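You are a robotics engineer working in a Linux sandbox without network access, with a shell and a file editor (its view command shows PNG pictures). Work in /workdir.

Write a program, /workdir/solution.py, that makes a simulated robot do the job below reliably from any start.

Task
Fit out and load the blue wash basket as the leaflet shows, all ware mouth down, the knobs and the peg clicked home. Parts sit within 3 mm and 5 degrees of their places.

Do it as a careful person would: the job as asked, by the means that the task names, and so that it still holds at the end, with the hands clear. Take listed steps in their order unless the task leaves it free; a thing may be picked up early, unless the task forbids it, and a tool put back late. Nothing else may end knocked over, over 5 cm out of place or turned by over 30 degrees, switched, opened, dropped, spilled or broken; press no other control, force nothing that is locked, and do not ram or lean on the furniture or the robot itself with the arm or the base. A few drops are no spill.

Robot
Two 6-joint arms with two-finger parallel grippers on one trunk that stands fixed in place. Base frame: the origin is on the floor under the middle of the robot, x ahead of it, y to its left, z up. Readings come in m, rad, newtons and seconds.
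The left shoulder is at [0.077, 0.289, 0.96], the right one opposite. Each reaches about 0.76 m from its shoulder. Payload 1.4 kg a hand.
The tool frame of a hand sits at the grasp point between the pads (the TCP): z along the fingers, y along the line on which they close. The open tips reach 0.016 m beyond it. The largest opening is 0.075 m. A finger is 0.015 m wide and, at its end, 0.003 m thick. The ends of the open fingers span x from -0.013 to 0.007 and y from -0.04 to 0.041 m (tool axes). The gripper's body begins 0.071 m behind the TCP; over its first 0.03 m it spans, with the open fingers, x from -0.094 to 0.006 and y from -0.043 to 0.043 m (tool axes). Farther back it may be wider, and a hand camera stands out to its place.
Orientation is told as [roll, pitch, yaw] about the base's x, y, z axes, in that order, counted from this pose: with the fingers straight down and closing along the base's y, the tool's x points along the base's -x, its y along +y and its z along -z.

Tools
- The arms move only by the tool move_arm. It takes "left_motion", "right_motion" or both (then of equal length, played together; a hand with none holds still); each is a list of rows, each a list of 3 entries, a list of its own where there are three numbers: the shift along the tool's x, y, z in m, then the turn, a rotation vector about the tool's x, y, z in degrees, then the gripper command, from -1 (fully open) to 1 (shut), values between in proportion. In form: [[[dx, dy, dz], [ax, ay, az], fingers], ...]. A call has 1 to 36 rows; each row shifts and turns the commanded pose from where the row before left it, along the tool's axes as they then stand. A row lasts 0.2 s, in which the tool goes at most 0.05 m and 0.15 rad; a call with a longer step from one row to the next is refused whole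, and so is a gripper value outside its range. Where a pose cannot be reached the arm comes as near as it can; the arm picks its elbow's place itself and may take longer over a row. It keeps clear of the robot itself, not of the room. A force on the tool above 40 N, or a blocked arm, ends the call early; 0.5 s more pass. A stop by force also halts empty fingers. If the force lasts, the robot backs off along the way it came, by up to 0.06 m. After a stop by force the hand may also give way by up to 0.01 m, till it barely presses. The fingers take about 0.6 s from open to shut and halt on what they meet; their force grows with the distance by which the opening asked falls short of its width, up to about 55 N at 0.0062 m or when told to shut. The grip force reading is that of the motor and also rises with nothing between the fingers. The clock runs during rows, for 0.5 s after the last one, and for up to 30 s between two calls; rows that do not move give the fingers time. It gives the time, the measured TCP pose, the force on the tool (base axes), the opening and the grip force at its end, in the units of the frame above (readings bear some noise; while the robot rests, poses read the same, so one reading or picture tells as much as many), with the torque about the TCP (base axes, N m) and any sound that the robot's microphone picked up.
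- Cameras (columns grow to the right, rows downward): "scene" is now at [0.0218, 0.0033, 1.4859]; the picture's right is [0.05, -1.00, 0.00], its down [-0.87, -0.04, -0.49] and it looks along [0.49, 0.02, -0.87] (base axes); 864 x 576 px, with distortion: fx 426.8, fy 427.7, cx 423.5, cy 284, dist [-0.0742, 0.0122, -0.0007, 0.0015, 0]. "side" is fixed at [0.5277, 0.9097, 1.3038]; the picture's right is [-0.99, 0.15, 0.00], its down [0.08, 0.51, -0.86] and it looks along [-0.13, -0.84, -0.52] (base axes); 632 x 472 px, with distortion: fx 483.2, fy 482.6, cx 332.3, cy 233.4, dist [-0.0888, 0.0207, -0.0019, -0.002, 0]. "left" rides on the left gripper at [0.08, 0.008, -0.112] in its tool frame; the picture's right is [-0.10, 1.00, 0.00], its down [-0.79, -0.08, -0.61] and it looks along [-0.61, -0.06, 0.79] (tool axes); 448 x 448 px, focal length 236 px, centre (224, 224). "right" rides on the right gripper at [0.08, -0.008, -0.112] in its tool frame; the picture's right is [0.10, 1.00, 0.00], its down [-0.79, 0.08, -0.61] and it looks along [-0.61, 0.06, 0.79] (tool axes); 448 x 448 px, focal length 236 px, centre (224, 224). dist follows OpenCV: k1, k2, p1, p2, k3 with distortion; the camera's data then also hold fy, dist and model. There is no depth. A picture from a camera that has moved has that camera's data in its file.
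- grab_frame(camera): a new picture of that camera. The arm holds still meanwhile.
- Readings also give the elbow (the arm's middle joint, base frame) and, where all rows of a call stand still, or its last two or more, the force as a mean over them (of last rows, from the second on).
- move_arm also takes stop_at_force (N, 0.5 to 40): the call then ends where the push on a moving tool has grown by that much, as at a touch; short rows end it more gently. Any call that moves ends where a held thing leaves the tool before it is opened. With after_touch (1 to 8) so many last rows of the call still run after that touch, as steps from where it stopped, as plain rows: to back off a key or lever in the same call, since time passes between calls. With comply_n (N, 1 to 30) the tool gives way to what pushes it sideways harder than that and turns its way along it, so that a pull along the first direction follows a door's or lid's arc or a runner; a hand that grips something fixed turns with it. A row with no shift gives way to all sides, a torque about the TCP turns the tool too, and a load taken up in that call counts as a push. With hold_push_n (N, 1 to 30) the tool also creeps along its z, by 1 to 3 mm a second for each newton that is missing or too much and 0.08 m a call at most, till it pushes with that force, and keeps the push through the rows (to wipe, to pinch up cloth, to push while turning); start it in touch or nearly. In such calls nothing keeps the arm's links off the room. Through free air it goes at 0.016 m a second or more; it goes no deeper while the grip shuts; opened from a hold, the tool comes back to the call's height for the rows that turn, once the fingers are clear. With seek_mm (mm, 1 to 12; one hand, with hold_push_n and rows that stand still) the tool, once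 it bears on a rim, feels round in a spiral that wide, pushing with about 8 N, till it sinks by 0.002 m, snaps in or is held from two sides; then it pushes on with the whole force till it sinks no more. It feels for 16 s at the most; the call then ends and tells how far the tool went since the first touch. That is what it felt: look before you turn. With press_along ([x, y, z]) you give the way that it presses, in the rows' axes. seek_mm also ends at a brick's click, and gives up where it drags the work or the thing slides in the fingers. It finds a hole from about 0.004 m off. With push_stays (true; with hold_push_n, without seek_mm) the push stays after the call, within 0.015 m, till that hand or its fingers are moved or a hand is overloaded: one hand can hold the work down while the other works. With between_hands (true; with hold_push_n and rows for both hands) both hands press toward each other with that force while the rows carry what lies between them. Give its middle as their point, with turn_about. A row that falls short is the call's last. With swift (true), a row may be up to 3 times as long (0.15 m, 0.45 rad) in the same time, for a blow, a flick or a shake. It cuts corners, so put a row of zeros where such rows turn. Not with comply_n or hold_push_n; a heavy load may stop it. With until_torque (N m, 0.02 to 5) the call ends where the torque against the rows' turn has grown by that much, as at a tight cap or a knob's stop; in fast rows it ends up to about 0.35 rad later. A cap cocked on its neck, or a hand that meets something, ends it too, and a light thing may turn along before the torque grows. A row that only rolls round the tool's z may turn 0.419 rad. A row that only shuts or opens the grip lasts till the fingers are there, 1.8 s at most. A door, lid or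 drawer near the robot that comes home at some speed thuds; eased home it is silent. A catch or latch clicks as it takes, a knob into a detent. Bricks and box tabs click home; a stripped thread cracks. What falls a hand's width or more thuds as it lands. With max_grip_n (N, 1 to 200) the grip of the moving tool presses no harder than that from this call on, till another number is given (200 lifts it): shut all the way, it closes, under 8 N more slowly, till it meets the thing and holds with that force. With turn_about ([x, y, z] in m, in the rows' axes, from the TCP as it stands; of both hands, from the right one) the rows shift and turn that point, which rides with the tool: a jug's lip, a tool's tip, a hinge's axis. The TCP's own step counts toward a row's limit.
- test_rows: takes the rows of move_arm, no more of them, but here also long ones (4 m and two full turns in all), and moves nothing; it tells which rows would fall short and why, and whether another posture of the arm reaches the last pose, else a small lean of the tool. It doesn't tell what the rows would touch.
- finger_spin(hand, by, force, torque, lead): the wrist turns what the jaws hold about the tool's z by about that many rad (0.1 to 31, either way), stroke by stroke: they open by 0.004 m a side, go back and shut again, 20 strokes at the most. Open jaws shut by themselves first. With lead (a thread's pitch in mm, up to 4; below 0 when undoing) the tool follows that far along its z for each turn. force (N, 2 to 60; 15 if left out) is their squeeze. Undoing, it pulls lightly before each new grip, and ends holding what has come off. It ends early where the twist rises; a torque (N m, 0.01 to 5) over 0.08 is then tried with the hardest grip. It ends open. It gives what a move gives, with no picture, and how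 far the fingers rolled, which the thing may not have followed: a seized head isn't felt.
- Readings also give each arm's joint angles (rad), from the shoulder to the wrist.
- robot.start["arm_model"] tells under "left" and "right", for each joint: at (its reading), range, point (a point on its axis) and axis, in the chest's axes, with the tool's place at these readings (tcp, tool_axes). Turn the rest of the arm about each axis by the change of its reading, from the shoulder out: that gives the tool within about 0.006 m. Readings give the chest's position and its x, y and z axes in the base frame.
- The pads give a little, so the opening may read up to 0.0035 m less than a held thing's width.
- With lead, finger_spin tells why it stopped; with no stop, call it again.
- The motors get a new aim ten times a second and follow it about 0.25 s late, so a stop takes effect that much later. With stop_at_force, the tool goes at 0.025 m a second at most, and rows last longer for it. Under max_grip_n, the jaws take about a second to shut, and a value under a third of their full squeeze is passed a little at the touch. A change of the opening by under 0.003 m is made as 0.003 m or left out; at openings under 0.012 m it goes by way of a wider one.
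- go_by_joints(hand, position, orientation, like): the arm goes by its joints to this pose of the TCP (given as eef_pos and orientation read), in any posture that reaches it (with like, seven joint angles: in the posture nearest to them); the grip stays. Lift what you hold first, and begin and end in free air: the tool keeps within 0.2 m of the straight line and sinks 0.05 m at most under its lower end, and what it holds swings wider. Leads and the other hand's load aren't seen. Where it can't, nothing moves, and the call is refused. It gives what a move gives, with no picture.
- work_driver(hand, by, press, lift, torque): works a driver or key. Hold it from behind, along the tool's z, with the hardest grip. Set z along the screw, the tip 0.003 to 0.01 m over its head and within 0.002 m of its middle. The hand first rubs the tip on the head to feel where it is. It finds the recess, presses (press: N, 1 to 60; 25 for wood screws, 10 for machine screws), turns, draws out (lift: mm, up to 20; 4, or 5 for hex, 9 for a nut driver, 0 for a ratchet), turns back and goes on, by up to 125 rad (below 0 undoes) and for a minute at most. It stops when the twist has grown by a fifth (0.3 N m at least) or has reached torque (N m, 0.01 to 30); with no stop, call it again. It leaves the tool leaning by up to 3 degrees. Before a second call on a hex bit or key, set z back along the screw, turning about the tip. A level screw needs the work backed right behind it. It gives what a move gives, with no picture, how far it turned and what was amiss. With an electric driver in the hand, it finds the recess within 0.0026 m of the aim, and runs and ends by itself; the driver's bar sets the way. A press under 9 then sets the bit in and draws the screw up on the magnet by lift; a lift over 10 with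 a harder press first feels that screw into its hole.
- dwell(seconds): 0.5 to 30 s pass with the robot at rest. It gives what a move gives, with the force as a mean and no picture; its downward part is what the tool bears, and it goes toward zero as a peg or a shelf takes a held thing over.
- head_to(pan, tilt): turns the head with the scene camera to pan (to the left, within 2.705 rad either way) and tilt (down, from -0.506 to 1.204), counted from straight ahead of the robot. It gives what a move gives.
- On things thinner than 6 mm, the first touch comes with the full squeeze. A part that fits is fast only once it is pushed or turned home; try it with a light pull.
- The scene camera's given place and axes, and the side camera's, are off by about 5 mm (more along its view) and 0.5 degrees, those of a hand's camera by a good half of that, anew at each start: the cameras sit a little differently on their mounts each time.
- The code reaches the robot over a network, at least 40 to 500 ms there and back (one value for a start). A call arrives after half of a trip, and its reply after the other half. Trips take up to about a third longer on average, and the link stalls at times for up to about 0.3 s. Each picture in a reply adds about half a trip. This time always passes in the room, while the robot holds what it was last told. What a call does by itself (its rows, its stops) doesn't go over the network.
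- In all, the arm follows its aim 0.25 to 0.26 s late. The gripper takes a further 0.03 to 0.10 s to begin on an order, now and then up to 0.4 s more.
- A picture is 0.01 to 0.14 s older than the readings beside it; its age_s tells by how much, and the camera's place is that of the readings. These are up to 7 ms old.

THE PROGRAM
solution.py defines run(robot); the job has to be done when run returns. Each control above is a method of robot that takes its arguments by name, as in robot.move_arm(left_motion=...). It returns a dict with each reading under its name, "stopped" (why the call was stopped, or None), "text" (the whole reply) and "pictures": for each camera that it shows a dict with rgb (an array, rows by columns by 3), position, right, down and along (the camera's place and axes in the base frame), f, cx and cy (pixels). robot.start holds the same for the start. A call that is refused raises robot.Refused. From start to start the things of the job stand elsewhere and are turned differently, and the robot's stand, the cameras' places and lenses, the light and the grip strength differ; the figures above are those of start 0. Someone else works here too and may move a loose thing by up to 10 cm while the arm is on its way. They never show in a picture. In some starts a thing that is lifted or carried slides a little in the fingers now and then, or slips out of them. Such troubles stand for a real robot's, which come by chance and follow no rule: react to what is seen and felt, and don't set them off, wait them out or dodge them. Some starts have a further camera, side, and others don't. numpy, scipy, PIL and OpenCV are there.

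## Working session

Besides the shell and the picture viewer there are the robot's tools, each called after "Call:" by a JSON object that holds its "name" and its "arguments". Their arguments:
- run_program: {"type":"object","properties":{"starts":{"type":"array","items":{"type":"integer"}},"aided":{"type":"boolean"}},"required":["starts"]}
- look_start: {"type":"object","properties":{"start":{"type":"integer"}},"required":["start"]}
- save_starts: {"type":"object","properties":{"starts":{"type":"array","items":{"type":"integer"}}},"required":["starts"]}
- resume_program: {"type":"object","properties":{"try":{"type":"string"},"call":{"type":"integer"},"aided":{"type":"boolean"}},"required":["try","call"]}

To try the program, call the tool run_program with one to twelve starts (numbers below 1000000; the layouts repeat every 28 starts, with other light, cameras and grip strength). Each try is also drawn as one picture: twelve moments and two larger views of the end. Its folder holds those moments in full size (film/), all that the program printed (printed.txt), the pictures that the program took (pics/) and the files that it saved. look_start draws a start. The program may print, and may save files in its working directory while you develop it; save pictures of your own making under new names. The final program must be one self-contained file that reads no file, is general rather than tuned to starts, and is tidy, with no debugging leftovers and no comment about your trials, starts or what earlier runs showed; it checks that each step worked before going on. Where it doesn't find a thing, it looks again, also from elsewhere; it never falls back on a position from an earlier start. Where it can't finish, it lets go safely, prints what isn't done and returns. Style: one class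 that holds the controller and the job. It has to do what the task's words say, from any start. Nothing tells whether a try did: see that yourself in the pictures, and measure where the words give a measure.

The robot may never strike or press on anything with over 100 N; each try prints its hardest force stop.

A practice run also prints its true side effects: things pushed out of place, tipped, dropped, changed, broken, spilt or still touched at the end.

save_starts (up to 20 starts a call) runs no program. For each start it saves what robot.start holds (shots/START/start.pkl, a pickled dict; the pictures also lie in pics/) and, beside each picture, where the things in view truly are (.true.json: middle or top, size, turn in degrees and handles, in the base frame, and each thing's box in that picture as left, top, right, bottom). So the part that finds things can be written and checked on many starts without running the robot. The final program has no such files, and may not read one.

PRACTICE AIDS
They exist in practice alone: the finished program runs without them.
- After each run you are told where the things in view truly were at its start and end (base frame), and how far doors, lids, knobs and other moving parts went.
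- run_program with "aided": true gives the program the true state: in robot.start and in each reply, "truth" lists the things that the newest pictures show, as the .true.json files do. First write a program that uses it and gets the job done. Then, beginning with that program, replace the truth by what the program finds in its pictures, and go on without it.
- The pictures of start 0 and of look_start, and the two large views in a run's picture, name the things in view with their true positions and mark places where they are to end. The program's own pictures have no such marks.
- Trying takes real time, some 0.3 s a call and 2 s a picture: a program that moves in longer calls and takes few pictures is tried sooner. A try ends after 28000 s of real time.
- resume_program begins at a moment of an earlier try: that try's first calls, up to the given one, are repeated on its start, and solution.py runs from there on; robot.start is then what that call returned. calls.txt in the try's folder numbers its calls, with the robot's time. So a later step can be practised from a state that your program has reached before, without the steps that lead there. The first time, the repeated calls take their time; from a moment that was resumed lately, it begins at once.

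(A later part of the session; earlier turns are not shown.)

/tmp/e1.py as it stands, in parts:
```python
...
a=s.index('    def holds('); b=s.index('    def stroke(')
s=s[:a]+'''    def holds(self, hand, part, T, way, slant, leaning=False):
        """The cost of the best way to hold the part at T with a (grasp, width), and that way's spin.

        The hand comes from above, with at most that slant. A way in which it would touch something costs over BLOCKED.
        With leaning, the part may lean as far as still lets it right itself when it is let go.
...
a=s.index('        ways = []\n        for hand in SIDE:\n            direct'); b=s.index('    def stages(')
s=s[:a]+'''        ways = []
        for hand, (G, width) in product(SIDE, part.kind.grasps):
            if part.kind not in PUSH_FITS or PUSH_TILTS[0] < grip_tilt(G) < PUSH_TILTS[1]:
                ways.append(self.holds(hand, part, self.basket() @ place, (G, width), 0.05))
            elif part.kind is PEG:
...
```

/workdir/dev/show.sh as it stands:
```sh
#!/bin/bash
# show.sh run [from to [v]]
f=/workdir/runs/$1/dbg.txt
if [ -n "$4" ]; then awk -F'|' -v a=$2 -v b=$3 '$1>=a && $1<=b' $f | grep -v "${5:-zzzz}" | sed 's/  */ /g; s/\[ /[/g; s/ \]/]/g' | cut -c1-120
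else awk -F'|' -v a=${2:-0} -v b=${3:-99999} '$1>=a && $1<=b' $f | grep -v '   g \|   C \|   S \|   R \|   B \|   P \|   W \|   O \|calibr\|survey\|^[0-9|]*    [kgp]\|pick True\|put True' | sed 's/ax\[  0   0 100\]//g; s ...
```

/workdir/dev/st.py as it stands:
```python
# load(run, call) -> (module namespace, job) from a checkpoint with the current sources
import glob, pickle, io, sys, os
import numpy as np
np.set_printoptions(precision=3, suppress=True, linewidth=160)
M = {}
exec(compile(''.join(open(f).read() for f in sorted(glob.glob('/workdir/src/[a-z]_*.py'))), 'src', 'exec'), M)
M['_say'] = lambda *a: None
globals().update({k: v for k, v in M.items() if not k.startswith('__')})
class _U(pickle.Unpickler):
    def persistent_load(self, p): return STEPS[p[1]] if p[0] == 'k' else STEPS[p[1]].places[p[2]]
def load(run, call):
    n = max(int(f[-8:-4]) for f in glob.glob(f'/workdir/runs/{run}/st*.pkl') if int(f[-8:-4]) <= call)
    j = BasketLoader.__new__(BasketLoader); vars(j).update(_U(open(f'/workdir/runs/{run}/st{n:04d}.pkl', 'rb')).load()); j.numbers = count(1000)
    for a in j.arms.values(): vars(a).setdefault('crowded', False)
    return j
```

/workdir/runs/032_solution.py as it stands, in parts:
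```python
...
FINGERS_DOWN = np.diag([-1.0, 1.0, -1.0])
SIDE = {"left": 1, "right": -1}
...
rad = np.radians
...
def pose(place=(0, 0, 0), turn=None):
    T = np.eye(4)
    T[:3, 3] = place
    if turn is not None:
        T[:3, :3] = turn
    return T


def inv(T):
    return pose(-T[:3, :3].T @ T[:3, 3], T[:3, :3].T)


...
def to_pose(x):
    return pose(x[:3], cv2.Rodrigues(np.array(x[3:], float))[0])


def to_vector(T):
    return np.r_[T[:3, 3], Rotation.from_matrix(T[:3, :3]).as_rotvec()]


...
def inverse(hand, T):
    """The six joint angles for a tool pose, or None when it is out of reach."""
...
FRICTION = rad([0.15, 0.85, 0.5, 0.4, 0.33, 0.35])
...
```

```bash
cd /workdir; for s in 279 300; do echo == $s; grep -v '^[0-9]*|[0-9]*   ' runs/032_start$s/dbg.txt | grep -v 'drag\|calibrate\|holder' | cut -c1-170; done
```

```text
== 279
6|11 survey True [534 165 740] ax[  0   0 100] -11 17
48|116  examine knob True [ 417 -197  758] ax[  0   0 100]   t6
52|131  examine knob True [384 -35 758] ax[  0   0 100]   t6
56|147  examine peg True [ 352 -242  748] ax[30 95  2]   t20
56|147 PLAN peg [ 352 -242  748] ax[30 95  2] right tilt 75 w20 -> place [328 120 794] ax[  0   0 100] t3
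63|179  pick True open 19.7 F 37
65|181  lift True roll -12 held
136|345  put False
148|372  put True
150|375  set_aside True
155|391  examine peg True [455 158 767] ax[ 13 -10 -99]   t19
155|391 PLAN peg [455 158 767] ax[ 13 -10 -99] left tilt -135 w20 -> stage [413 156 759] ax[-77  43 -47] t11
164|436  pick True open 19.9 F 35
176|460  put True
184|479  examine peg True [419 153 759] ax[-87  49   3]   t8
184|479 PLAN peg [419 153 759] ax[-87  49   3] left tilt -75 w20 -> stage [414  86 758] ax[-88  48   0] t10
190|505  pick True open 19.6 F 37
202|524  put True
210|544  examine peg True [416  86 760] ax[-88  47   4]   t7
210|544 PLAN peg [416  86 760] ax[-88  47   4] right tilt 90 w20 -> place [327 119 794] ax[  0   0 100] t3
218|575  pick True open 19.9 F 36
244|637  put False
257|664  put True
259|668  set_aside True
265|692  examine peg True [417  85 760] ax[-89  45   5]   t8
265|692 PLAN peg [417  85 760] ax[-89  45   5] right tilt 64 w20 -> place [327 119 794] ax[  0   0 100] t3
277|727  pick True open 19.5 F 36
316|800  put True
318|803 CHECK peg True click 
318|803 STEP peg True
318|803 PLAN grid [613 460 761] ax[  0   0 100] left tilt 31 w60 -> place [439 123 833] ax[  0   0 100] t0
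324|815  pick True open 59.5 F 41
346|858  put True
353|877 CHECK grid True [0.5 0.5 0.2] 
353|877 STEP grid True
353|877 PLAN knob [386 -29 758] ax[  0   0 100] left tilt -0 w22 -> place [439 235 835] ax[  0   0 100] t3
359|895  pick True open 22.3 F 40
381|928  put True
383|931 CHECK knob True click 
383|931 PLAN knob [ 417 -199  758] ax[  0   0 100] right tilt 10 w22 -> place [441  10 835] ax[  0   0 100] t1
392|946  pick True open 22.3 F 40
426|993  put False
432|1005  put True
434|1008  set_aside True
439|1017  examine knob True [ 393 -130  758] ax[  0   0 100]   t6
439|1017 PLAN knob [ 393 -130  758] ax[  0   0 100] right tilt -0 w22 -> place [441   9 835] ax[  0   0 100] t2
448|1037  pick True open 22.6 F 40
470|1068  put True
472|1070 CHECK knob True click 
472|1070 STEP knob True
== 300
6|10 survey True [531  30 740] ax[  0   0 100] -96 17
48|120  examine knob True [ 408 -264  758] ax[  0   0 100]   t6
52|135  examine knob True [ 367 -121  752] ax[-40  91  -3]   t6
56|152  examine peg True [ 410 -226  758] ax[-87 -49   6]   t6
56|152 PLAN peg [ 410 -226  758] ax[-87 -49   6] right tilt nan w31 -> stage [423 -20 758] ax[-49  87   0] t7
64|176  pick True open 30.1 F 32
76|201  put True
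84|221  examine peg True [415 -24 758] ax[-49  87   2]   t22
84|221 PLAN peg [415 -24 758] ax[-49  87   2] right tilt 75 w20 -> place [336  17 794] ax[  0   0 100] t2
90|256  pick True open 19.6 F 34
111|304  put False
112|306  set_aside True
118|317  examine peg True [ 457 -289  759] ax[75 66 -3]   t7
118|317 PLAN peg [ 457 -289  759] ax[75 66 -3] right tilt 135 w20 -> stage [422 -19 758] ax[87 49  0] t3
126|341  pick True open 19.6 F 33
139|365  put True
147|386  examine peg True [424 -22 758] ax[87 49  0]   t21
147|386 PLAN peg [424 -22 758] ax[87 49  0] right tilt 90 w20 -> place [336  16 794] ax[  0   0 100] t2
154|421  pick True open 19.6 F 33
195|498  put True
197|500 CHECK peg True click 
197|500 STEP peg True
197|500 PLAN grid [628 356 761] ax[  0   0 100] left tilt 25 w60 -> place [447  15 833] ax[  0   0 100] t0
205|517  pick True open 59.5 F 42
227|558  put True
233|573 CHECK grid True [0.6 0.5 0.3] 
233|573 STEP grid True
233|573 PLAN knob [ 408 -264  758] ax[  0   0 100] right tilt 25 w22 -> stage [365 165 750] ax[  0   0 100] t10
239|596  pick True open 22.8 F 43
248|617  put True
256|641  examine knob True [361 163 750] ax[  0   0 100]   t7
256|641 PLAN knob [361 163 750] ax[  0   0 100] left tilt -0 w22 -> place [450 127 835] ax[  0   0 100] t2
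262|659  pick True open 22.6 F 43
285|694  put True
287|696 CHECK knob True click 
287|696 PLAN knob [ 368 -121  751] ax[-40  91  -2] right tilt -75 w22 -> stage [ 405 -295  758] ax[  0   0 100] t3
295|716  pick True open 23.1 F 44
304|731  put True
311|746  examine knob True [ 407 -303  758] ax[  0   0 100]   t7
311|746 PLAN knob [ 407 -303  758] ax[  0   0 100] right tilt 10 w22 -> place [447 -97 835] ax[  0   0 100] t1
317|763  pick True open 22.1 F 44
321|774  put False
322|777  set_aside True
328|792  examine knob True [ 435 -237  760] ax[-23  -7  97]   t8
332|808  examine tasting cup True [ 482 -348  781] ax[  0   0 100]   t6
332|808 PLAN knob [ 434 -240  759] ax[-22  -8  97] right tilt -0 w22 -> stage [ 405 -235  758] ax[  0   0 100] t7
339|834  pick True open 22.1 F 42
349|847  put True
356|861  examine knob True [ 403 -234  758] ax[  0   0 100]   t6
356|861 PLAN knob [ 403 -234  758] ax[  0   0 100] right tilt 18 w22 -> place [447 -97 835] ax[  0   0 100] t1
362|878  pick True open 22.3 F 42
386|913  put True
388|916 CHECK knob True click 
388|916 STEP knob True
```

```bash
cd /workdir; cat dev/v.sh; W=170 dev/v.sh 032_start279 63 150 '    g\|   B \|   W '; echo; W=170 dev/v.sh 032_start279 218 246 '   B \|   W '
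```

```text
#!/bin/bash
# v.sh run from to [exclude]
/workdir/dev/show.sh $1 $2 $3 v "${4:-   g }" | sed 's/^\([0-9]*\)|[0-9]*/\1/; s/True/T/; s/ ax\[0 0 100\]//g; s/ divider//' | cut -c1-${W:-95}
63 pick T open 19.7 F 37
65 P r peg right T 0.79 n57 [0.1 0.6 -1.1][-1.4 0.9 -1.3]
65 lift T roll -12 held
67 holder [-1. -1. 0.]
75 swung 75 [-0.2 0.3 13.]
75 P r peg right T 0.90 n54 [-0.2 -0. 0.][0.1 0.8 -0.1]
77 holder [0. 1. 0.]
85 swung 71 [-0.1 0.3 12.9]
85 P r peg right T 0.88 n54 [-0. 0. 0.][-0.2 0.5 0.]
87 holder [0. 0. 0.]
94 swung 72 [-0.4 0.3 13.3]
94 P r peg right T 0.90 n54 [0.2 0. -0.][0.1 0.2 -0.]
96 holder [1. 0. 0.]
104 swung 70 [-0.5 0.4 13.3]
104 P r peg right T 0.88 n54 [0.2 0.1 0.][-0.2 0.1 0.]
106 holder [-1. 0. 0.]
116 swung 67 [-0.8 0.4 14.]
116 P r peg right T 0.88 n52 [0.3 -0.1 -0.][0.2 -0.3 -0.1]
118 holder [1. 0. 0.]
126 swung 60 [-0.7 0.4 13.3]
126 P r peg right T 0.92 n56 [-0.6 0.2 0.1][-1. -0.4 0.2]
136 swung 59 [-0.4 0.6 13.]
136 P r peg right T 0.90 n56 [0.2 -0. -0.1][0.2 0.2 -0.]
136 put False
138 P r peg right T 0.92 n57 [0. -0.1 -0.1][0.1 0.1 -0.]
140 P r peg right T 0.54 n48 [-0.1 -0. -0.1][-0.1 -0.1 0.1]
143 P l peg right T 0.69 n20 [-0.2 -0.3 0.3][-0.1 0.1 -0.]
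143 O T [[-1.1, -0.7, 32.4]]
148 C T 4 [-0. -0.6 0.3] yaw -0.0 [-1.5 0.3 0.]
148 put T
150 set_aside T

218 pick T open 19.9 F 36
219 g T [-0.9 -0.6 -2.2][-0.1 -0.1 0.1] z75.4 [-0.1 -0.1 -0.1]
220 P r peg right T 0.77 n39 [-1.6 0.8 1.5][-0.9 -1.8 1.4]
223 holder [-1. -1. 0.]
225 g T [-0.3 0.4 -2.4][0.1 0.3 0.1] z31.9 [0.7 0.6 0.4]
228 g T [0.6 -0.2 0.4][-0.4 -0. 0.1] z70.3 [-0.3 -0.3 -1.1]
230 swung 90 [-2.5 0.2 7.9]
230 P r peg right T 0.97 n50 [0.1 -0.2 -0.][0.4 -0.1 -0.3]
232 holder [-1. 1. 0.]
234 g T [0.5 0.5 -2.5][-0.1 0.2 0.1] z30.5 [0.6 0.3 1.]
240 g T [1.1 0.2 1.][-0.2 -0.3 0.2] z69.1 [1.6 1.4 -2.4]
242 swung 88 [-2.7 0.2 8.3]
242 P r peg right T 0.85 n49 [0.3 -0.3 -0.][-0.3 -0.3 -0.1]
244 holder [-3. 6. 0.]
244 put False
245 g T [-1.1 -0.4 -2.1][-0. 0.2 -0.] z121.9 [0.8 -0.1 -0.6]
246 P r peg right T 0.97 n46 [0.2 0. -0.3][0. -0.2 -0.]
```

```bash
cd /workdir; W=170 dev/v.sh 032_start279 392 430 '   B \|   W '; echo; W=170 dev/v.sh 032_start300 90 113 '   B \|   W ';  echo; W=170 dev/v.sh 032_start300 317 323 '   B \|   W '
```

```text
392 pick T open 22.3 F 40
393 g T [-1.6 -0. -0.3][0.1 0.1 0.] z77.5 [-1. -0.2 -0.7]
394 P r knob right T 0.91 n41 [0.1 -0.1 -0.8][-0.3 -0.1 0.]
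396 P r knob right T 0.88 n40 [0.2 0.1 -0.1][-0.1 -0.2 0.1]
399 P l knob right T 0.96 n10 [1. 1.1 -2.2][-0.3 0.1 -0.]
399 O T [[-2.7, -0.2, 27.6]]
400 g T [-3.9 -1.7 -7.6][-0.6 0.9 -0.] z126.1 [0.4 0. 0.1]
401 g T [-3.9 -3.3 -3.8][-0.5 0.7 -0.2] z129.9 [0.3 0.6 -0.6]
402 g T [-3.7 -3.7 -4.1][-0.6 0.6 -0.2] z129.6 [-1. -0.1 -0.3]
403 g T [-3.3 -3.5 -4.9][-0.7 0.6 0.1] z128.8 [-1.3 -0.8 -1.1]
404 P r knob right T 0.82 n36 [0.1 -0. 0.1][0.1 0.2 -0.]
405 P l knob right T 0.79 n9 [0.2 0.4 -1.][-0.1 -0. -0.]
405 O T [[-2.9, -3.5, 20.8]]
406 g T [-3.2 -3. -5.2][-0.4 0.6 0.2] z124.1 [1. 0.8 -0.2]
407 C T 1 [-0.6 -0.3 11.4] yaw 0.2 [-1.2 -0.9 -0.9]
408 Push 3 T [-4.3 -3.2 -5.8][-1. 0.9 0.1] z122.9 [0.5 0. 4.7]
409 P r knob right T 0.83 n37 [0.3 0.1 0.4][0.1 0.1 -0.1]
410 P l knob right T 0.98 n11 [0.3 0.3 -0.7][0. -0.2 -0.]
410 O T [[-4.2, -3.6, 14.6]]
411 g T [-3.5 -2.8 -6.2][-0.7 0.6 -0.] z129.4 [-1. -1.1 -1.4]
412 g T [-3.4 -2.7 -5.2][-0.7 0.6 -0.] z129.4 [-0.4 -1.3 -0.3]
413 g T [-3.3 -2.6 -5.5][-0.6 0.6 -0.] z129.1 [-0.3 -0.3 -0.2]
414 g T [-3. -2.2 -5.5][-0.6 0.6 0.1] z129.1 [-0.9 -0.7 -0.6]
415 g T [-3. -2.2 -5.5][-0.8 0.9 0.1] z129.1 [-1.3 -1.2 -1.4]
416 g T [-2.6 -3.2 -5.1][-0.6 0.8 -0.1] z124.6 [0.4 0.6 -0.2]
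418 C T 2 [2.1 0.8 13.4] yaw -0.1 [-1.5 -1.1 0.1]
419 Push 3 T [-2.7 -2.1 -10.3][-0.7 0.9 -0.] z120.7 [0.9 1.3 2.2]
420 P r knob right T 0.86 n37 [-0.1 -0.1 0.1][0.1 -0. 0.]
421 P l knob right T 0.95 n13 [-0. 0.1 -0.4][0. -0.2 0.]
421 O T [[-0.7, -1.5, 11.5]]
422 g T [-1.9 -2.2 -5.3][-0.6 0.5 -0.3] z130.6 [-0.5 -0.1 -0.7]
423 g T [-3.7 -2.1 -5.][-0.6 0.6 0.1] z129.8 [-1.1 -0.3 -1.]
424 g T [-4. -4. -5.8][-0.7 1. -0.1] z129.1 [-0.9 -0.7 -0.3]
425 g T [-4.2 -3.7 -5.9][-0.7 1. 0.1] z129.0 [0.1 -1.3 -1.7]
426 g T [-4.3 -3.5 -5.9][-0.8 0.8 0.] z129.0 [1. 0.7 0.2]
426 put False
427 g T [-3.6 -2.4 -7.1][-0.4 0.5 0.] z171.8 [-1.5 -1.9 -0.6]
428 P r knob right T 0.88 n39 [-0. 0.2 0.3][-0.1 -0. -0.1]
430 P r knob right T 0.96 n43 [-0.1 0. 0.][-0.1 0. -0.]
430 O T [[-4.5, -2.6, 18.5]]

90 pick T open 19.6 F 34
91 g T [-0.9 -1. -3.][-0.3 0.3 0.] z75.9 [0.3 -1. -0.3]
92 P r peg right T 0.96 n49 [-0.7 0.8 -0.5][-1.5 -0.4 -0.5]
94 holder [-1. 0. 0.]
96 g T [0.5 -0.7 -2.1][0.2 0.4 0.] z38.4 [0.4 -0.1 1.4]
100 g T [1.3 -0.4 1.3][-0. -0.4 -0.2] z74.1 [-0.9 -0.2 -1.6]
102 swung 28 [-1.7 0.1 11.4]
102 P r peg right T 0.86 n43 [0.4 -0. -0.][-0.1 0.2 -0.]
104 g T [0.2 0.5 -0.4][-0. 0. 0.2] z46.8 [-0.2 0.2 0.6]
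108 g T [-0.4 0.5 -0.6][-0. 0.3 -0.] z76.9 [-0.1 0.2 -0.4]
110 swung 9 [-2.3 0.1 11.1]
110 P r peg right T 0.93 n44 [-0.1 0.1 0.1][0.4 -0.1 0.1]
111 STOP stopped in row 10 (right hand): the held thing left the tool; the commanded pose is now the measured one
111 SOUND heard: thud
111 put False
112 set_aside T

317 pick T open 22.1 F 44
318 g T [-1.3 0. -1.2][-0.1 0.1 0.2] z77.1 [-0.2 0.4 -0.3]
319 P r knob right T 0.96 n41 [0.2 -0. -0.][0.4 0.1 -0.1]
321 STOP stopped in row 11 (right hand): the held thing left the tool; the commanded pose is now the measured one
321 SOUND heard: thud
321 put False
322 set_aside T
```

```bash
cd /workdir; cat > dev/x4.py <<'E'
import pickle,sys,numpy as np
np.set_printoptions(precision=1,suppress=True,linewidth=200)
L=pickle.load(open(f'/workdir/runs/{sys.argv[1]}/log.pkl','rb')); h=sys.argv[4] if len(sys.argv)>4 else 'right'
for n in range(int(sys.argv[2]),int(sys.argv[3])+1):
    name,kw,r=L[n]
    if name=='grab_frame': print(n,'grab',kw['camera']); continue
    k=[x for x in kw if x.endswith('motion')]
    t=r['text']; extra=[l for l in t.split('\n') if not any(l.startswith(p) for p in ('left_','right_','clock','chest','head'))]
    print(n,name,k and (k[0][0],len(kw[k[0]])),{a:b for a,b in kw.items() if a=='max_grip_n'},np.array(r[h+'_eef_pos'])*1e3,np.array(r[h+'_wrist_force']),'w%.1f F%.1f'%(r[h+'_grip_width']*1e3,r[h+'_finger_force']),' | '.join(extra)[:int(sys.argv[5]) if len(sys.argv)>5 else 60])
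E
python3 dev/x4.py 032_start279 393 403 right 250; echo; python3 dev/x4.py 032_start279 66 74 right 0; echo;  python3 dev/x4.py 032_start279 224 229 right 0; W=170 dev/v.sh 032_start279 277 305 '   B \|   W '; python3 dev/x4.py 032_start279 281 290 right 0;
```

```text
393 move_arm ('r', 6) {} [ 411.7 -191.4  823.7] [-1.  -0.2 -0.7] w22.3 F39.4 right joints allow a turn about the tool's z of: [2.269, -1.92]
394 grab right
395 move_arm ('r', 20) {} [431.6  11.1 880.7] [-0.7 -0.4  0.3] w22.3 F39.7 right joints allow a turn about the tool's z of: [1.92, -2.094]
396 grab right
397 move_arm ('l', 1) {} [431.6  11.2 880.7] [0.2 0.1 0.1] w22.3 F40.2 left joints allow a turn about the tool's z of: [2.094, -2.094]
398 move_arm ('l', 23) {} [431.5  11.3 880.4] [-0.5 -1.   0.1] w22.3 F40.3 left joints allow a turn about the tool's z of: [0.873, -3.316]
399 grab left
400 move_arm ('r', 3) {} [431.9   7.7 871. ] [0.4 0.  0.1] w22.3 F39.3 right joints allow a turn about the tool's z of: [2.094, -2.094]
401 move_arm ('r', 3) {} [431.9   6.2 875.5] [ 0.3  0.6 -0.6] w22.3 F39.5 right joints allow a turn about the tool's z of: [2.094, -2.094]
402 move_arm ('r', 3) {} [432.    5.8 874.5] [-1.  -0.1 -0.3] w22.3 F39.6 right joints allow a turn about the tool's z of: [2.094, -2.094]
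403 move_arm ('r', 3) {} [432.3   6.2 874.1] [-1.3 -0.8 -1.1] w22.3 F39.9 right joints allow a turn about the tool's z of: [2.094, -2.094]

66 move_arm ('r', 17) {} [ 417.5 -232.5  820.1] [-2.   0.  -0.4] w19.7 F36.5 
67 grab right
68 move_arm ('r', 24) {} [ 426.6 -241.8  820.6] [-0.7 -0.8  0.5] w19.6 F36.7 
69 move_arm ('r', 5) {} [ 426.  -243.1  790. ] [0.  0.2 0.2] w19.6 F36.3 
70 move_arm ('r', 3) {} [ 429.3 -242.9  793.6] [ 0.4  1.  -0.2] w19.6 F37.0 
71 move_arm ('r', 1) {'max_grip_n': 1} [ 431.3 -243.1  796.1] [-0.3  0.  -0.5] w20.4 F5.8 
72 move_arm ('r', 11) {} [ 405.9 -241.7  795. ] [1.8 0.1 0. ] w20.4 F5.5 
73 move_arm ('r', 7) {} [ 416.5 -242.9  826.5] [-0.4  0.  -0.8] w20.4 F5.6 
74 move_arm ('r', 1) {'max_grip_n': 40} [ 417.3 -243.3  827.1] [ 0.1  0.4 -1.6] w19.7 F31.1 

224 move_arm ('r', 24) {} [ 431.8 -261.2  806.2] [-0.4  0.8  0.8] w19.8 F35.9 
225 move_arm ('r', 5) {} [ 432.  -261.4  775.9] [0.7 0.6 0.4] w19.8 F35.5 
226 move_arm ('r', 1) {'max_grip_n': 1} [ 432.4 -261.4  776. ] [-0.3  0.6  0.5] w20.4 F5.7 
227 move_arm ('r', 11) {} [ 412.2 -241.6  784.8] [ 0.3  0.5 -0.5] w20.4 F4.8 
228 move_arm ('r', 7) {} [ 419.6 -250.3  814.7] [-0.3 -0.3 -1.1] w20.4 F5.7 
229 move_arm ('r', 1) {'max_grip_n': 40} [ 419.9 -250.3  815.7] [ 0.6  0.6 -0.5] w19.8 F31.6 
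277 pick T open 19.5 F 36
278 g T [-1.3 -2.7 -4.9][-0.4 0.2 -0.1] z80.7 [0.7 -0.3 -1.]
279 P r peg right T 0.85 n52 [0.9 -0.5 -0.7][-1.5 -1.3 0.]
282 holder [0. -1. 0.]
284 g T [-1.7 0.6 -2.4][0. 0.7 -0.1] z43.6 [0.5 -0.3 0.8]
287 g T [0.8 -0.1 0.7][-0.2 0. 0.2] z78.5 [-0.4 0. -0.8]
289 swung 27 [-3.3 0. 16.5]
289 P r peg right T 0.91 n50 [0.6 -0.1 -0.1][-0. 0.4 -0.]
291 g T [-2.1 -0.5 -0.8][-0. 0.4 -0.1] z50.9 [0.4 0.1 0.4]
292 g T [0.3 -0.1 -0.6][-0. 0.3 0.3] z51.1 [-0.6 -0.1 0.8]
295 g T [-0. -0.7 -0.5][-0.3 0.2 0.1] z81.5 [-0.3 0.2 -0.5]
297 swung 7 [-5. 0. 16.8]
297 P r peg right T 0.87 n45 [0.1 0. -0.1][0.4 -0.5 0.1]
299 P r peg right T 0.84 n45 [0.1 -0. 0.][-0.4 -0.1 -0.]
301 P l peg right T 0.79 n38 [2.3 0.9 -1.6][-0.1 -0.1 -0.]
301 O T [[-2.7, 1.0, 22.1]]
302 g T [-1.9 0.1 -4.][-0.5 0.3 0.2] z93.3 [0.6 1.4 -0.3]
303 g T [-0.9 0.3 -2.4][-0. 0.2 0.1] z94.9 [0.8 1.3 0.2]
304 P r peg right T 0.85 n45 [-0.3 -0.2 -0.2][0.1 -0.3 0.]
305 P l peg right T 0.82 n37 [0.8 0.2 -0.][0.1 -0.2 -0.]
305 O T [[0.3, -0.3, 23.0]]
281 move_arm ('r', 2) {} [ 412.  -226.   817.8] [-0.3  0.   0.8] w19.5 F35.7 
282 grab right
283 move_arm ('r', 18) {} [ 421.2 -238.8  820.5] [ 0.5 -0.2  0.6] w19.5 F35.3 
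284 move_arm ('r', 5) {} [ 421.  -237.7  790.2] [ 0.5 -0.3  0.8] w19.5 F35.4 
285 move_arm ('r', 1) {'max_grip_n': 1} [ 420.9 -237.8  790. ] [ 0.1 -0.5  0.7] w20.2 F6.3 
286 move_arm ('r', 11) {} [ 399.1 -233.4  793.8] [ 1.8 -1.6  1.1] w20.2 F5.3 
287 move_arm ('r', 7) {} [ 411.5 -236.7  825.9] [-0.4  0.  -0.8] w20.2 F4.4 
288 move_arm ('r', 1) {'max_grip_n': 40} [ 412.1 -237.1  826.7] [ 0.  -0.2  0.4] w19.5 F30.7 
289 grab right
290 move_arm ('r', 13) {} [ 420.2 -236.6  826.6] [-2.4 -0.2  0.3] w19.5 F31.1 
```

```bash
cd /workdir/dev; cat > x5.py <<'E'
from st import *
import glob
for run in ('032_start279','032_start300','032_start278'):
  for f in sorted(glob.glob(f'/workdir/runs/{run}/st*.pkl')):
    j=load(run,int(f[-8:-4])); a=j.arms['right']
    print(run[-3:],f[-8:-4],(a.lag/FRICTION).round(1).tolist(), a.synced)
E
python3 x5.py; python3 - <<'E'
import pickle,numpy as np
L=pickle.load(open('/workdir/runs/032_start279/log.pkl','rb'))
for n,(name,kw,r) in enumerate(L):
    if name=='go_by_joints' or r.get('stopped') or 'reach' in r.get('text','') : print(n,name,r.get('stopped'),[l for l in r['text'].split('\n') if 'reach' in l])
print(L[400][2]['text'])
E
```

```text
279 0044 [[-1.2, -1.0, -1.3, -1.0, -0.8, -1.0], [1.0, 1.0, 0.6, 1.0, 0.9, 0.8]] True
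279 0150 [[-0.8, -1.0, -1.3, -0.8, -1.4, -1.2], [1.0, 0.9, 0.2, 1.0, 0.7, 0.9]] True
279 0178 [[-0.7, -0.9, -1.3, -0.9, -1.1, -0.9], [1.1, 0.9, 0.3, 1.0, 0.9, 1.3]] True
279 0204 [[-0.5, -0.8, -1.2, -1.0, -1.2, -1.0], [1.2, 1.0, 0.4, 0.9, 1.0, 1.3]] True
279 0259 [[-0.7, -0.7, -1.5, -0.2, -1.1, -0.9], [1.3, 0.9, 0.3, 1.3, 1.0, 1.4]] True
279 0318 [[-2.0, -0.9, -1.8, -0.7, -1.5, -0.9], [0.7, 1.1, -0.1, 1.5, 0.7, 1.1]] True
279 0353 [[-1.8, -0.6, -1.7, -0.8, -1.0, -0.5], [0.7, 1.2, -0.0, 1.4, 0.7, 1.0]] True
279 0383 [[-1.8, -0.6, -1.7, -0.6, -1.0, -0.6], [0.5, 1.3, -0.0, 1.4, 0.5, 0.8]] True
279 0434 [[-1.8, -0.0, -2.0, 0.2, -1.7, -0.7], [0.8, 1.9, -0.2, 2.0, 0.3, 0.9]] True
279 0472 [[-2.0, -0.0, -2.0, 0.2, -1.6, -0.7], [0.9, 1.9, -0.2, 2.0, 0.5, 1.2]] True
300 0044 [[-0.8, -0.9, -1.3, -0.7, -0.8, -1.1], [1.2, 1.0, 0.8, 1.1, 1.1, 0.7]] True
300 0078 [[-1.9, -1.0, -1.1, -0.4, -1.0, -1.3], [0.6, 0.8, 0.6, 1.1, 0.6, 0.9]] True
300 0112 [[-2.0, -1.1, -1.0, -0.8, -1.0, -1.0], [0.5, 0.6, 0.9, 1.0, 0.9, 1.1]] False
300 0141 [[-1.8, -0.9, -1.2, -1.1, -1.1, -0.8], [1.0, 0.7, 0.6, 1.0, 1.0, 1.0]] True
300 0197 [[-1.8, -0.8, -1.3, -0.5, -1.1, -1.0], [1.0, 0.8, 0.4, 1.1, 0.7, 0.8]] True
300 0233 [[-1.6, -0.7, -1.3, -0.6, -1.0, -0.9], [1.2, 0.7, 0.3, 1.0, 0.8, 1.0]] True
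300 0250 [[-1.5, -0.7, -1.3, -0.8, -1.0, -1.1], [1.2, 0.8, 0.2, 0.9, 0.9, 0.9]] True
300 0287 [[-1.6, -0.6, -1.3, -0.9, -0.7, -1.0], [1.2, 0.9, 0.4, 0.9, 1.0, 0.9]] True
300 0306 [[-1.6, -0.6, -1.3, -1.1, -1.4, -0.8], [1.3, 1.0, 0.2, 0.8, 0.7, 0.9]] True
300 0322 [[-1.5, -0.7, -1.3, -0.7, -0.9, -1.2], [1.2, 0.9, 0.3, 1.0, 1.1, 0.8]] False
300 0351 [[-1.4, -1.0, -1.1, -1.2, -0.8, -0.9], [1.2, 0.6, 0.7, 0.8, 0.9, 1.1]] True
300 0388 [[-1.3, -0.9, -1.1, -0.9, -0.6, -0.9], [1.1, 0.7, 0.6, 0.9, 1.1, 1.2]] True
278 0044 [[-1.2, -1.0, -1.2, -1.1, -0.8, -0.8], [0.9, 1.0, 0.9, 0.9, 0.8, 0.7]] True
278 0070 [[-0.9, -0.9, -1.3, -1.3, -0.7, -0.6], [1.6, 0.8, 0.5, 0.4, 0.5, 1.0]] False
278 0126 [[-1.2, -0.9, -1.0, -1.3, -0.9, -0.7], [1.3, 0.7, 1.0, 0.2, 0.7, 0.6]] True
278 0137 [[-1.2, -0.9, -1.0, -1.3, -0.9, -0.7], [1.3, 0.7, 1.0, 0.2, 0.7, 0.6]] True
278 0178 [[-1.0, -0.9, -1.0, -1.3, -0.8, -0.6], [1.4, 0.7, 1.0, 0.3, 0.8, 0.7]] True
278 0210 [[-1.1, -0.8, -1.0, -1.3, -0.9, -0.7], [1.4, 0.7, 1.0, 0.4, 0.6, 0.4]] True
278 0248 [[-1.3, -1.2, -0.9, -1.3, -0.8, -0.7], [1.5, 0.4, 1.2, 0.4, 0.6, 0.6]] True
1 go_by_joints None []
3 go_by_joints None []
250 move_arm None ["left hand out of reach, approached as far as the arm can: row 16 (row 16: the arm would meet the robot's body; short by 0.008 m and 0.035 rad)"]
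251 go_by_joints None []
clock: 963.0
left_eef_pos: [0.4049, 0.1888, 0.9289]
left_orientation: [-0.009, -0.658, -1.361]
left_wrist_force: [0.7, 0.0, 0.8]
left_ft_torque: [0.0, 0.03, 0.0]
left_grip_width: 0.075
left_finger_force: 0.1
left_joint angles: [0.136, 0.199, 0.0, 1.85, 0.846, 0.955, -1.15]
left_elbow: [0.132, 0.2899, 1.2191]
right_eef_pos: [0.4319, 0.0077, 0.871]
right_orientation: [0.065, -0.188, 0.623]
right_wrist_force: [0.4, 0.0, 0.1]
right_ft_torque: [-0.02, 0.01, -0.04]
right_grip_width: 0.0223
right_finger_force: 39.3
right_joint angles: [0.667, 0.906, 0.0, 0.935, 1.107, 1.515, 0.044]
right_elbow: [0.239, -0.1589, 1.123]
right joints allow a turn about the tool's z of: [2.094, -2.094]
chest position: [-0.0001, 0.0001, 0.96]
chest axes: [[1.0, 0.0, 0.0], [0.0, 1.0, 0.0], [0.0, 0.0, 1.0]]
head pan, tilt: [0.099, 1.0]
```

```bash
cd /workdir/dev; cat > x6.py <<'E'
from st import *
import pickle,sys
def series(run,h):
    L=pickle.load(open(f'/workdir/runs/{run}/log.pkl','rb')); C=None; out=[]
    def rd(r): return pose(r[h+'_eef_pos'],Rotation.from_euler('xyz',r[h+'_orientation']).as_matrix()@FINGERS_DOWN)
    for n,(name,kw,r) in enumerate(L):
        if name=='go_by_joints' and kw['hand']==h: C=pose(kw['position'],Rotation.from_euler('xyz',kw['orientation']).as_matrix()@FINGERS_DOWN); out.append((n,None))
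        if name=='move_arm' and h+'_motion' in kw and C is not None:
            for s,t,g in kw[h+'_motion']: C=C@to_pose(np.r_[s,rad(t)])
            if r['stopped']: C=None; continue
            a,q=inverse(h,C),inverse(h,rd(r))
            if a is not None and q is not None and len(kw[h+'_motion'])>2 and np.linalg.norm(r[h+'_wrist_force'])<4: out.append((n,a-q,q,C[:3,3]-rd(r)[:3,3]))
    return out
if __name__=='__main__':
    S=[s for s in series(sys.argv[1],sys.argv[2]) if s[1] is not None]
    for i in range(0,len(S),8):
        w=S[i:i+8]; print(w[0][0],(np.mean([s[1] for s in w],0)/FRICTION).round(1),np.degrees(np.mean([s[2] for s in w],0)).round(),(np.mean([s[3] for s in w],0)*1e3).round(1))
E
python3 x6.py 032_start279 right
```

```text
4 [-0.4 -0.  -0.4  0.1 -0.2 -0.4] [30. 32. 78. 53. 88.  9.] [0.6 0.8 0.6]
47 [ 0.7  0.  -0.  -0.5  0.9 -0.5] [ 25.  32. 105.  41.  94. -13.] [ 0.7 -0.   0. ]
64 [-0.7 -0.2 -0.5  1.  -0.5 -0.1] [ 12.  22. 133.  -8.  95.   4.] [0.8 0.1 1.6]
78 [1.4 0.1 0.3 0.7 0.6 0.2] [ 10.  18. 145. -29.  95.  11.] [-2.3  0.4 -1.8]
92 [ 0.4  0.3 -0.1  0.5 -0.3  0. ] [ 10.  19. 137. -16.  94.  10.] [-1.   0.4 -1.6]
108 [ 0.   0.1  0.   1.  -0.2 -0.2] [ 11.  18. 145. -29.  95.  11.] [-1.7 -0.2 -1.8]
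127 [-0.7  0.1 -0.5  1.  -1.1  0.1] [ 24.  23. 125. -14.  92.   8.] [-0.5  0.3 -0.4]
151 [ 2.   0.8 -1.3  0.5  0.3  0.1] [ 13.  12.  84.  62.  81. -39.] [-0.7  1.8 -2.6]
217 [ 0.7  0.5 -0.7  1.  -0.2  0.8] [ 25.  36. 102.  26. 110.   7.] [-1.5  0.7 -1.6]
233 [ 0.1  0.2 -0.3  0.9 -1.3  0.2] [ 26.  36. 102.  27. 110.   7.] [-0.6  0.8 -1.5]
259 [-0.6  0.3 -2.6  1.2 -0.6 -0.3] [ 36.  42.  61.  69. 102. -68.] [2.9 3.4 2.5]
274 [-0.5  0.7 -1.5  0.7 -0.5  0.5] [ 31.  36. 103.  21. 106. -19.] [ 0.8  0.8 -1.7]
290 [-1.1  0.  -1.   0.5 -1.1  0.1] [32. 40. 84. 43. 91. 27.] [1.8 1.2 2.4]
311 [ 0.3  1.1 -1.8  2.1  0.3  0.3] [27. 19. 84. 55. 88. 16.] [ 0.7 -0.5 -2.5]
387 [-0.2  1.3 -3.3  1.6 -0.3 -0. ] [30. 44. 74. 51. 86. -2.] [ 2.8  1.7 -1.1]
406 [-0.5  1.4 -3.7  2.6 -1.2 -0.4] [38. 52. 54. 63. 87.  2.] [ 1.2  1.5 -1.5]
422 [-0.5  1.8 -4.7  2.8 -0.9  0.1] [35. 48. 64. 57. 87.  2.] [ 1.8  1.9 -1.9]
434 [-0.3  0.7 -2.7  1.6  0.   1. ] [27. 38. 95. 43. 87. -4.] [3.6 1.8 1.1]
449 [-1.2  1.6 -4.8  2.6 -0.2 -0.1] [ 41.  51.  57.  71.  88. -74.] [ 4.2  1.7 -0.7]
474 [5.9 0.1 0.1 0.5 0.8 4.1] [-33. -28.  98.  79.  86.   2.] [ 1.1  3.2 -0.9]
```

```bash
cd /workdir/dev; cat > x7.py <<'E'
from x6 import *
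for run in sys.argv[1:]:
  for h in SIDE:
    S=series(run,h); print(run,h,'syncs',[s[0] for s in S if s[1] is None]); S=[s for s in S if s[1] is not None]
    k=max(12,len(S)//6)
    for i in range(0,len(S),k):
        w=S[i:i+k]; print('  ',w[0][0],(np.mean([s[1] for s in w],0)/FRICTION).round(1),np.degrees(np.mean([s[2] for s in w],0)).round(),(np.mean([s[3] for s in w],0)*1e3).round(1))
E
python3 x7.py 028_start230 028_start231 028_start233
```

```text
028_start230 left syncs [1, 244, 653, 718]
   2 [ 0.2 -0.1 -0.1  0.1 -0.1  0.2] [ 13.  34.  80.  59.  87. -17.] [-0.3 -0.5  0.3]
   160 [ 0.8  0.1 -0.   0.   0.4 -0.1] [ 7. 37. 85. 53. 88. 25.] [-0.4 -0.7 -0.6]
   239 [ 0.1  0.2 -0.  -0.6 -0.3  0.1] [14. 51. 61. 57. 83. 14.] [ 0.2 -0.4 -1.3]
   323 [ 1.   0.1  0.1 -0.7  0.4  0.3] [16. 28. 76. 55. 84. -1.] [-0.1 -1.4 -1.4]
   549 [ 2.5 -0.2  0.3 -0.7  0.9  1.8] [21. 22. 88. 56. 84.  5.] [-0.4 -1.3 -0.5]
   823 [ 0.6 -0.  -0.7  0.1  0.3  0.4] [26. 44. 72. 50. 92. -6.] [ 1.  -1.2  1.9]
   901 [-0.2 -0.2  0.4  0.1  0.4  0.5] [-10. -23. 109.  59.  88.   2.] [-2.2 -1.  -1.1]
028_start230 right syncs [3, 259, 702]
   4 [-0.8  0.   0.4 -0.3 -0.6  0.1] [29. 27. 96. 36. 91. 20.] [-0.6 -0.6 -1.1]
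   260 [ 1.   0.1 -0.2 -0.5  0.2  0.2] [25. 39. 74. 33. 89.  1.] [-0.1  1.7  0.5]
   431 [-0.1  0.1 -0.6 -0.2 -0.8 -0.1] [37. 49. 71. 28. 82. -9.] [0.5 1.3 1.2]
   538 [-1.   0.  -0.3 -0.4 -0.9 -0.6] [39. 53. 54. 52. 90.  2.] [1.2 0.6 1.1]
   663 [ 0.3 -0.1  0.3 -0.8  0.1  0. ] [36. 42. 74. 34. 90.  4.] [0.  0.9 0. ]
   802 [-0.6 -0.3  1.1 -1.   0.2 -0.4] [25. 34. 83. 47. 86. -0.] [-0.6 -0.8 -0.2]
028_start231 left syncs [1, 619]
   2 [-0.4  0.3 -0.2 -0.1  0.1  0.1] [ 7. 25. 90. 54. 83. 21.] [ 0.2  0.  -1.9]
   169 [ 0.9  0.1  0.3 -0.4  0.2  0.2] [ 18.  32.  94.  49.  87. -27.] [-0.8 -0.6 -0.9]
   250 [-0.2  0.2  0.4 -0.5 -0.5  0.3] [ 7. 34. 92. 51. 85. 27.] [-0.9 -0.4 -1.9]
   323 [-0.9 -0.   1.1 -0.8 -0.6 -0.5] [23. 31. 84. 47. 85. -2.] [-1.5  1.  -2.4]
   447 [ 3.5 -0.7  1.1 -1.   1.   2.4] [  1.  26.  79.  58.  77. -27.] [-0.9 -1.1  0.1]
   719 [ 0.9  0.2 -0.2 -0.2  0.1  0.2] [37. 41. 74. 53. 89. 18.] [-0.5 -0.9 -1. ]
   826 [-2.7 -0.7  0.9 -0.9 -0.8 -1.2] [-32. -29.  98.  78.  86.  -4.] [-1.1  0.4 -0.1]
028_start231 right syncs [3]
   4 [ 0.  -0.   0.3 -0.6  0.   0.3] [ 24.  26. 106.  46.  91.  -7.] [-0.3  0.3 -0.9]
   123 [ 0.2 -0.1  1.  -1.5  0.2  0.1] [ 25.  18. 100.  33.  83. -14.] [-1.6  0.5 -1.7]
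   398 [ 1.7  0.1  1.  -1.8  0.5  0.4] [31. 38. 79. 32. 92.  2.] [-1.3  1.9 -2.3]
   501 [ 1.6 -0.2  0.9 -1.5  0.7  0.3] [ 41.  48.  69.  48. 102.  37.] [-0.8  1.3 -0. ]
   574 [-0.4  0.5  0.1 -1.1 -0.4 -0.4] [43. 46. 72. 38. 93.  5.] [ 0.5  0.3 -3.2]
   653 [ 0.   0.2 -0.8  0.  -0.   0. ] [39. 37. 81. 43. 92. 15.] [1.  1.4 0.6]
   794 [ 0.1 -0.3  0.2 -0.7  0.2 -0.1] [  9. -14. 109.  56.  90.  -8.] [-0.5  0.8  1.2]
028_start233 left syncs [1]
   2 [-1.2 -0.2  0.9 -0.4 -0.3 -0.3] [16. 21. 89. 56. 87.  4.] [-1.   0.8 -0.5]
   145 [-1.1 -0.3  0.4 -0.1  0.2 -0.5] [18. 44. 73. 56. 89.  5.] [-0.   1.6  0.9]
   205 [-0.5 -0.3  1.1 -0.7  0.3  0.3] [32. 48. 69. 59. 90. -7.] [-0.9  1.4 -0.4]
   271 [-0.8 -0.4  1.7 -1.   0.7  0. ] [21. 34. 77. 55. 93. 33.] [-1.8  1.8 -1.1]
   400 [-1.5 -0.1  0.8 -0.8 -0.2 -0.4] [ -1.  -7. 103.  51.  83. -14.] [-2.3  0.1 -2.2]
   730 [-0.4 -1.   1.9 -2.1 -0.5  0.3] [ 16.  38.  76.  37.  71. -32.] [-0.9  0.3  3.3]
   848 [ 0.3 -1.4  0.2  1.6  1.   1.7] [-29. -30.  99.  78.  90.  -2.] [-5.2 -2.6  2. ]
028_start233 right syncs [3]
   4 [-0.4  0.4 -0.2 -0.3  0.1 -0.4] [17. 33. 99. 35. 90.  3.] [ 0.6 -0.7 -1.9]
   137 [-0.1 -0.1  0.7 -1.6  0.5 -0.5] [26. 43. 69. 45. 86. -5.] [ 1.2 -0.  -0. ]
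   409 [-0.9 -0.2  0.6 -1.3  0.4 -0.5] [19. 48. 69. 42. 86. -5.] [ 1.2 -1.3  0.5]
   509 [-0.3  0.6 -0.5 -0.5  1.  -0.4] [27. 50. 66. 48. 94. 15.] [ 1.4 -0.9 -2.7]
   602 [ 0.5  0.5 -0.4 -0.8  0.9 -0.1] [30. 38. 87. 36. 86. -2.] [ 0.9  0.2 -2.5]
   702 [ 2.   0.4  0.2 -1.2  1.3  0.4] [21. 41. 77. 52. 86.  8.] [ 0.1  0.8 -2.8]
   844 [ 3.6 -0.3 -0.4  0.6  1.6  1.2] [ 7. 22. 74. 73. 89. -1.] [0.3 2.8 0.1]
```

```bash
cd /workdir/dev; cat > x8.py <<'E'
from st import *
import pickle,sys
def series(L,h,f):
    C=None; out=[]
    def rd(r): return pose(r[h+'_eef_pos'],Rotation.from_euler('xyz',r[h+'_orientation']).as_matrix()@FINGERS_DOWN)
    for n,(name,kw,r) in enumerate(L):
        if name=='go_by_joints' and kw['hand']==h: C=pose(kw['position'],Rotation.from_euler('xyz',kw['orientation']).as_matrix()@FINGERS_DOWN)
        if name=='move_arm' and h+'_motion' in kw and C is not None:
            for s,t,g in kw[h+'_motion']: C=f(C,np.array(s),np.array(t))
            if r['stopped']: C=None; continue
            if len(kw[h+'_motion'])>2 and np.linalg.norm(r[h+'_wrist_force'])<4: out.append(to_vector(inv(C)@rd(r)))
    return np.array(out)
F={'exact':lambda C,s,t:C@to_pose(np.r_[s,rad(t)]),
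 'r.1':lambda C,s,t:C@to_pose(np.r_[s,rad(t.round(1))]),
 'r.01':lambda C,s,t:C@to_pose(np.r_[s,rad(t.round(2))]),
 's4':lambda C,s,t:C@to_pose(np.r_[s.round(4),rad(t)]),
 's3':lambda C,s,t:C@to_pose(np.r_[s.round(3),rad(t)]),
 'rad3':lambda C,s,t:C@to_pose(np.r_[s,rad(t).round(3)]),
 'eul3':lambda C,s,t:(lambda X:pose(X[:3,3],Rotation.from_euler('xyz',Rotation.from_matrix(X[:3,:3]@FINGERS_DOWN).as_euler('xyz').round(3)).as_matrix()@FINGERS_DOWN))(C@to_pose(np.r_[s,rad(t)])),
}
for run,h in (('032_start279','right'),('028_start233','left'),('028_start233','right'),('028_start231','left'),('028_start231','right')):
    L=pickle.load(open(f'/workdir/runs/{run}/log.pkl','rb')); print(run,h)
    for k,f in F.items():
        S=series(L,h,f); print('  ',k,(np.sqrt((S**2).mean(0))*[1e3,1e3,1e3,57.3,57.3,57.3]).round(2))
E
python3 x8.py
```

```text
032_start279 right
   exact [4.53 2.51 4.91 0.53 0.81 0.4 ]
   r.1 [7.6  4.97 6.06 1.04 1.35 0.7 ]
   r.01 [4.48 2.43 4.93 0.52 0.79 0.39]
   s4 [4.32 2.24 4.88 0.53 0.81 0.4 ]
   s3 [9.   8.97 7.95 0.53 0.81 0.4 ]
   rad3 [4.93 2.93 4.91 0.67 0.83 0.48]
   eul3 [5.43 3.76 6.43 0.91 0.94 0.81]
028_start233 left
   exact [4.55 2.99 6.12 0.75 0.73 0.54]
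   r.1 [6.84 6.18 7.04 1.27 1.2  2.21]
   r.01 [4.53 2.99 6.09 0.73 0.72 0.53]
   s4 [4.46 2.77 6.11 0.75 0.73 0.54]
   s3 [11.89  8.44 11.51  0.75  0.73  0.54]
   rad3 [5.33 3.97 6.17 0.88 0.75 1.06]
   eul3 [6.44 5.86 6.61 1.34 0.82 1.59]
028_start233 right
   exact [4.69 2.22 6.19 0.45 0.85 0.43]
   r.1 [7.16 3.24 7.3  1.36 1.5  1.26]
   r.01 [4.68 2.26 6.1  0.37 0.85 0.41]
   s4 [4.73 2.06 5.93 0.45 0.85 0.43]
   s3 [15.52 11.5  10.04  0.45  0.85  0.43]
   rad3 [5.26 2.69 6.14 0.59 0.93 0.61]
   eul3 [5.3  2.61 6.5  0.69 0.89 0.79]
028_start231 left
   exact [3.36 3.52 5.47 0.61 0.95 0.91]
   r.1 [4.27 4.99 6.32 1.26 1.21 1.14]
   r.01 [3.31 3.48 5.47 0.61 0.95 0.91]
   s4 [3.22 3.47 5.41 0.61 0.95 0.91]
   s3 [16.23 10.19 18.35  0.61  0.95  0.91]
   rad3 [3.78 5.12 5.49 0.78 1.14 1.73]
   eul3 [3.49 3.87 5.67 0.88 1.1  0.99]
028_start231 right
   exact [5.13 2.34 5.71 0.47 0.82 0.44]
   r.1 [6.08 3.67 6.04 0.89 1.38 0.7 ]
   r.01 [5.19 2.38 5.78 0.47 0.8  0.44]
   s4 [5.17 2.09 5.52 0.47 0.82 0.44]
   s3 [39.09 24.8  13.45  0.47  0.82  0.44]
   rad3 [5.99 3.21 5.83 0.73 1.05 0.97]
   eul3 [6.12 4.26 6.57 0.94 0.98 1.09]
```

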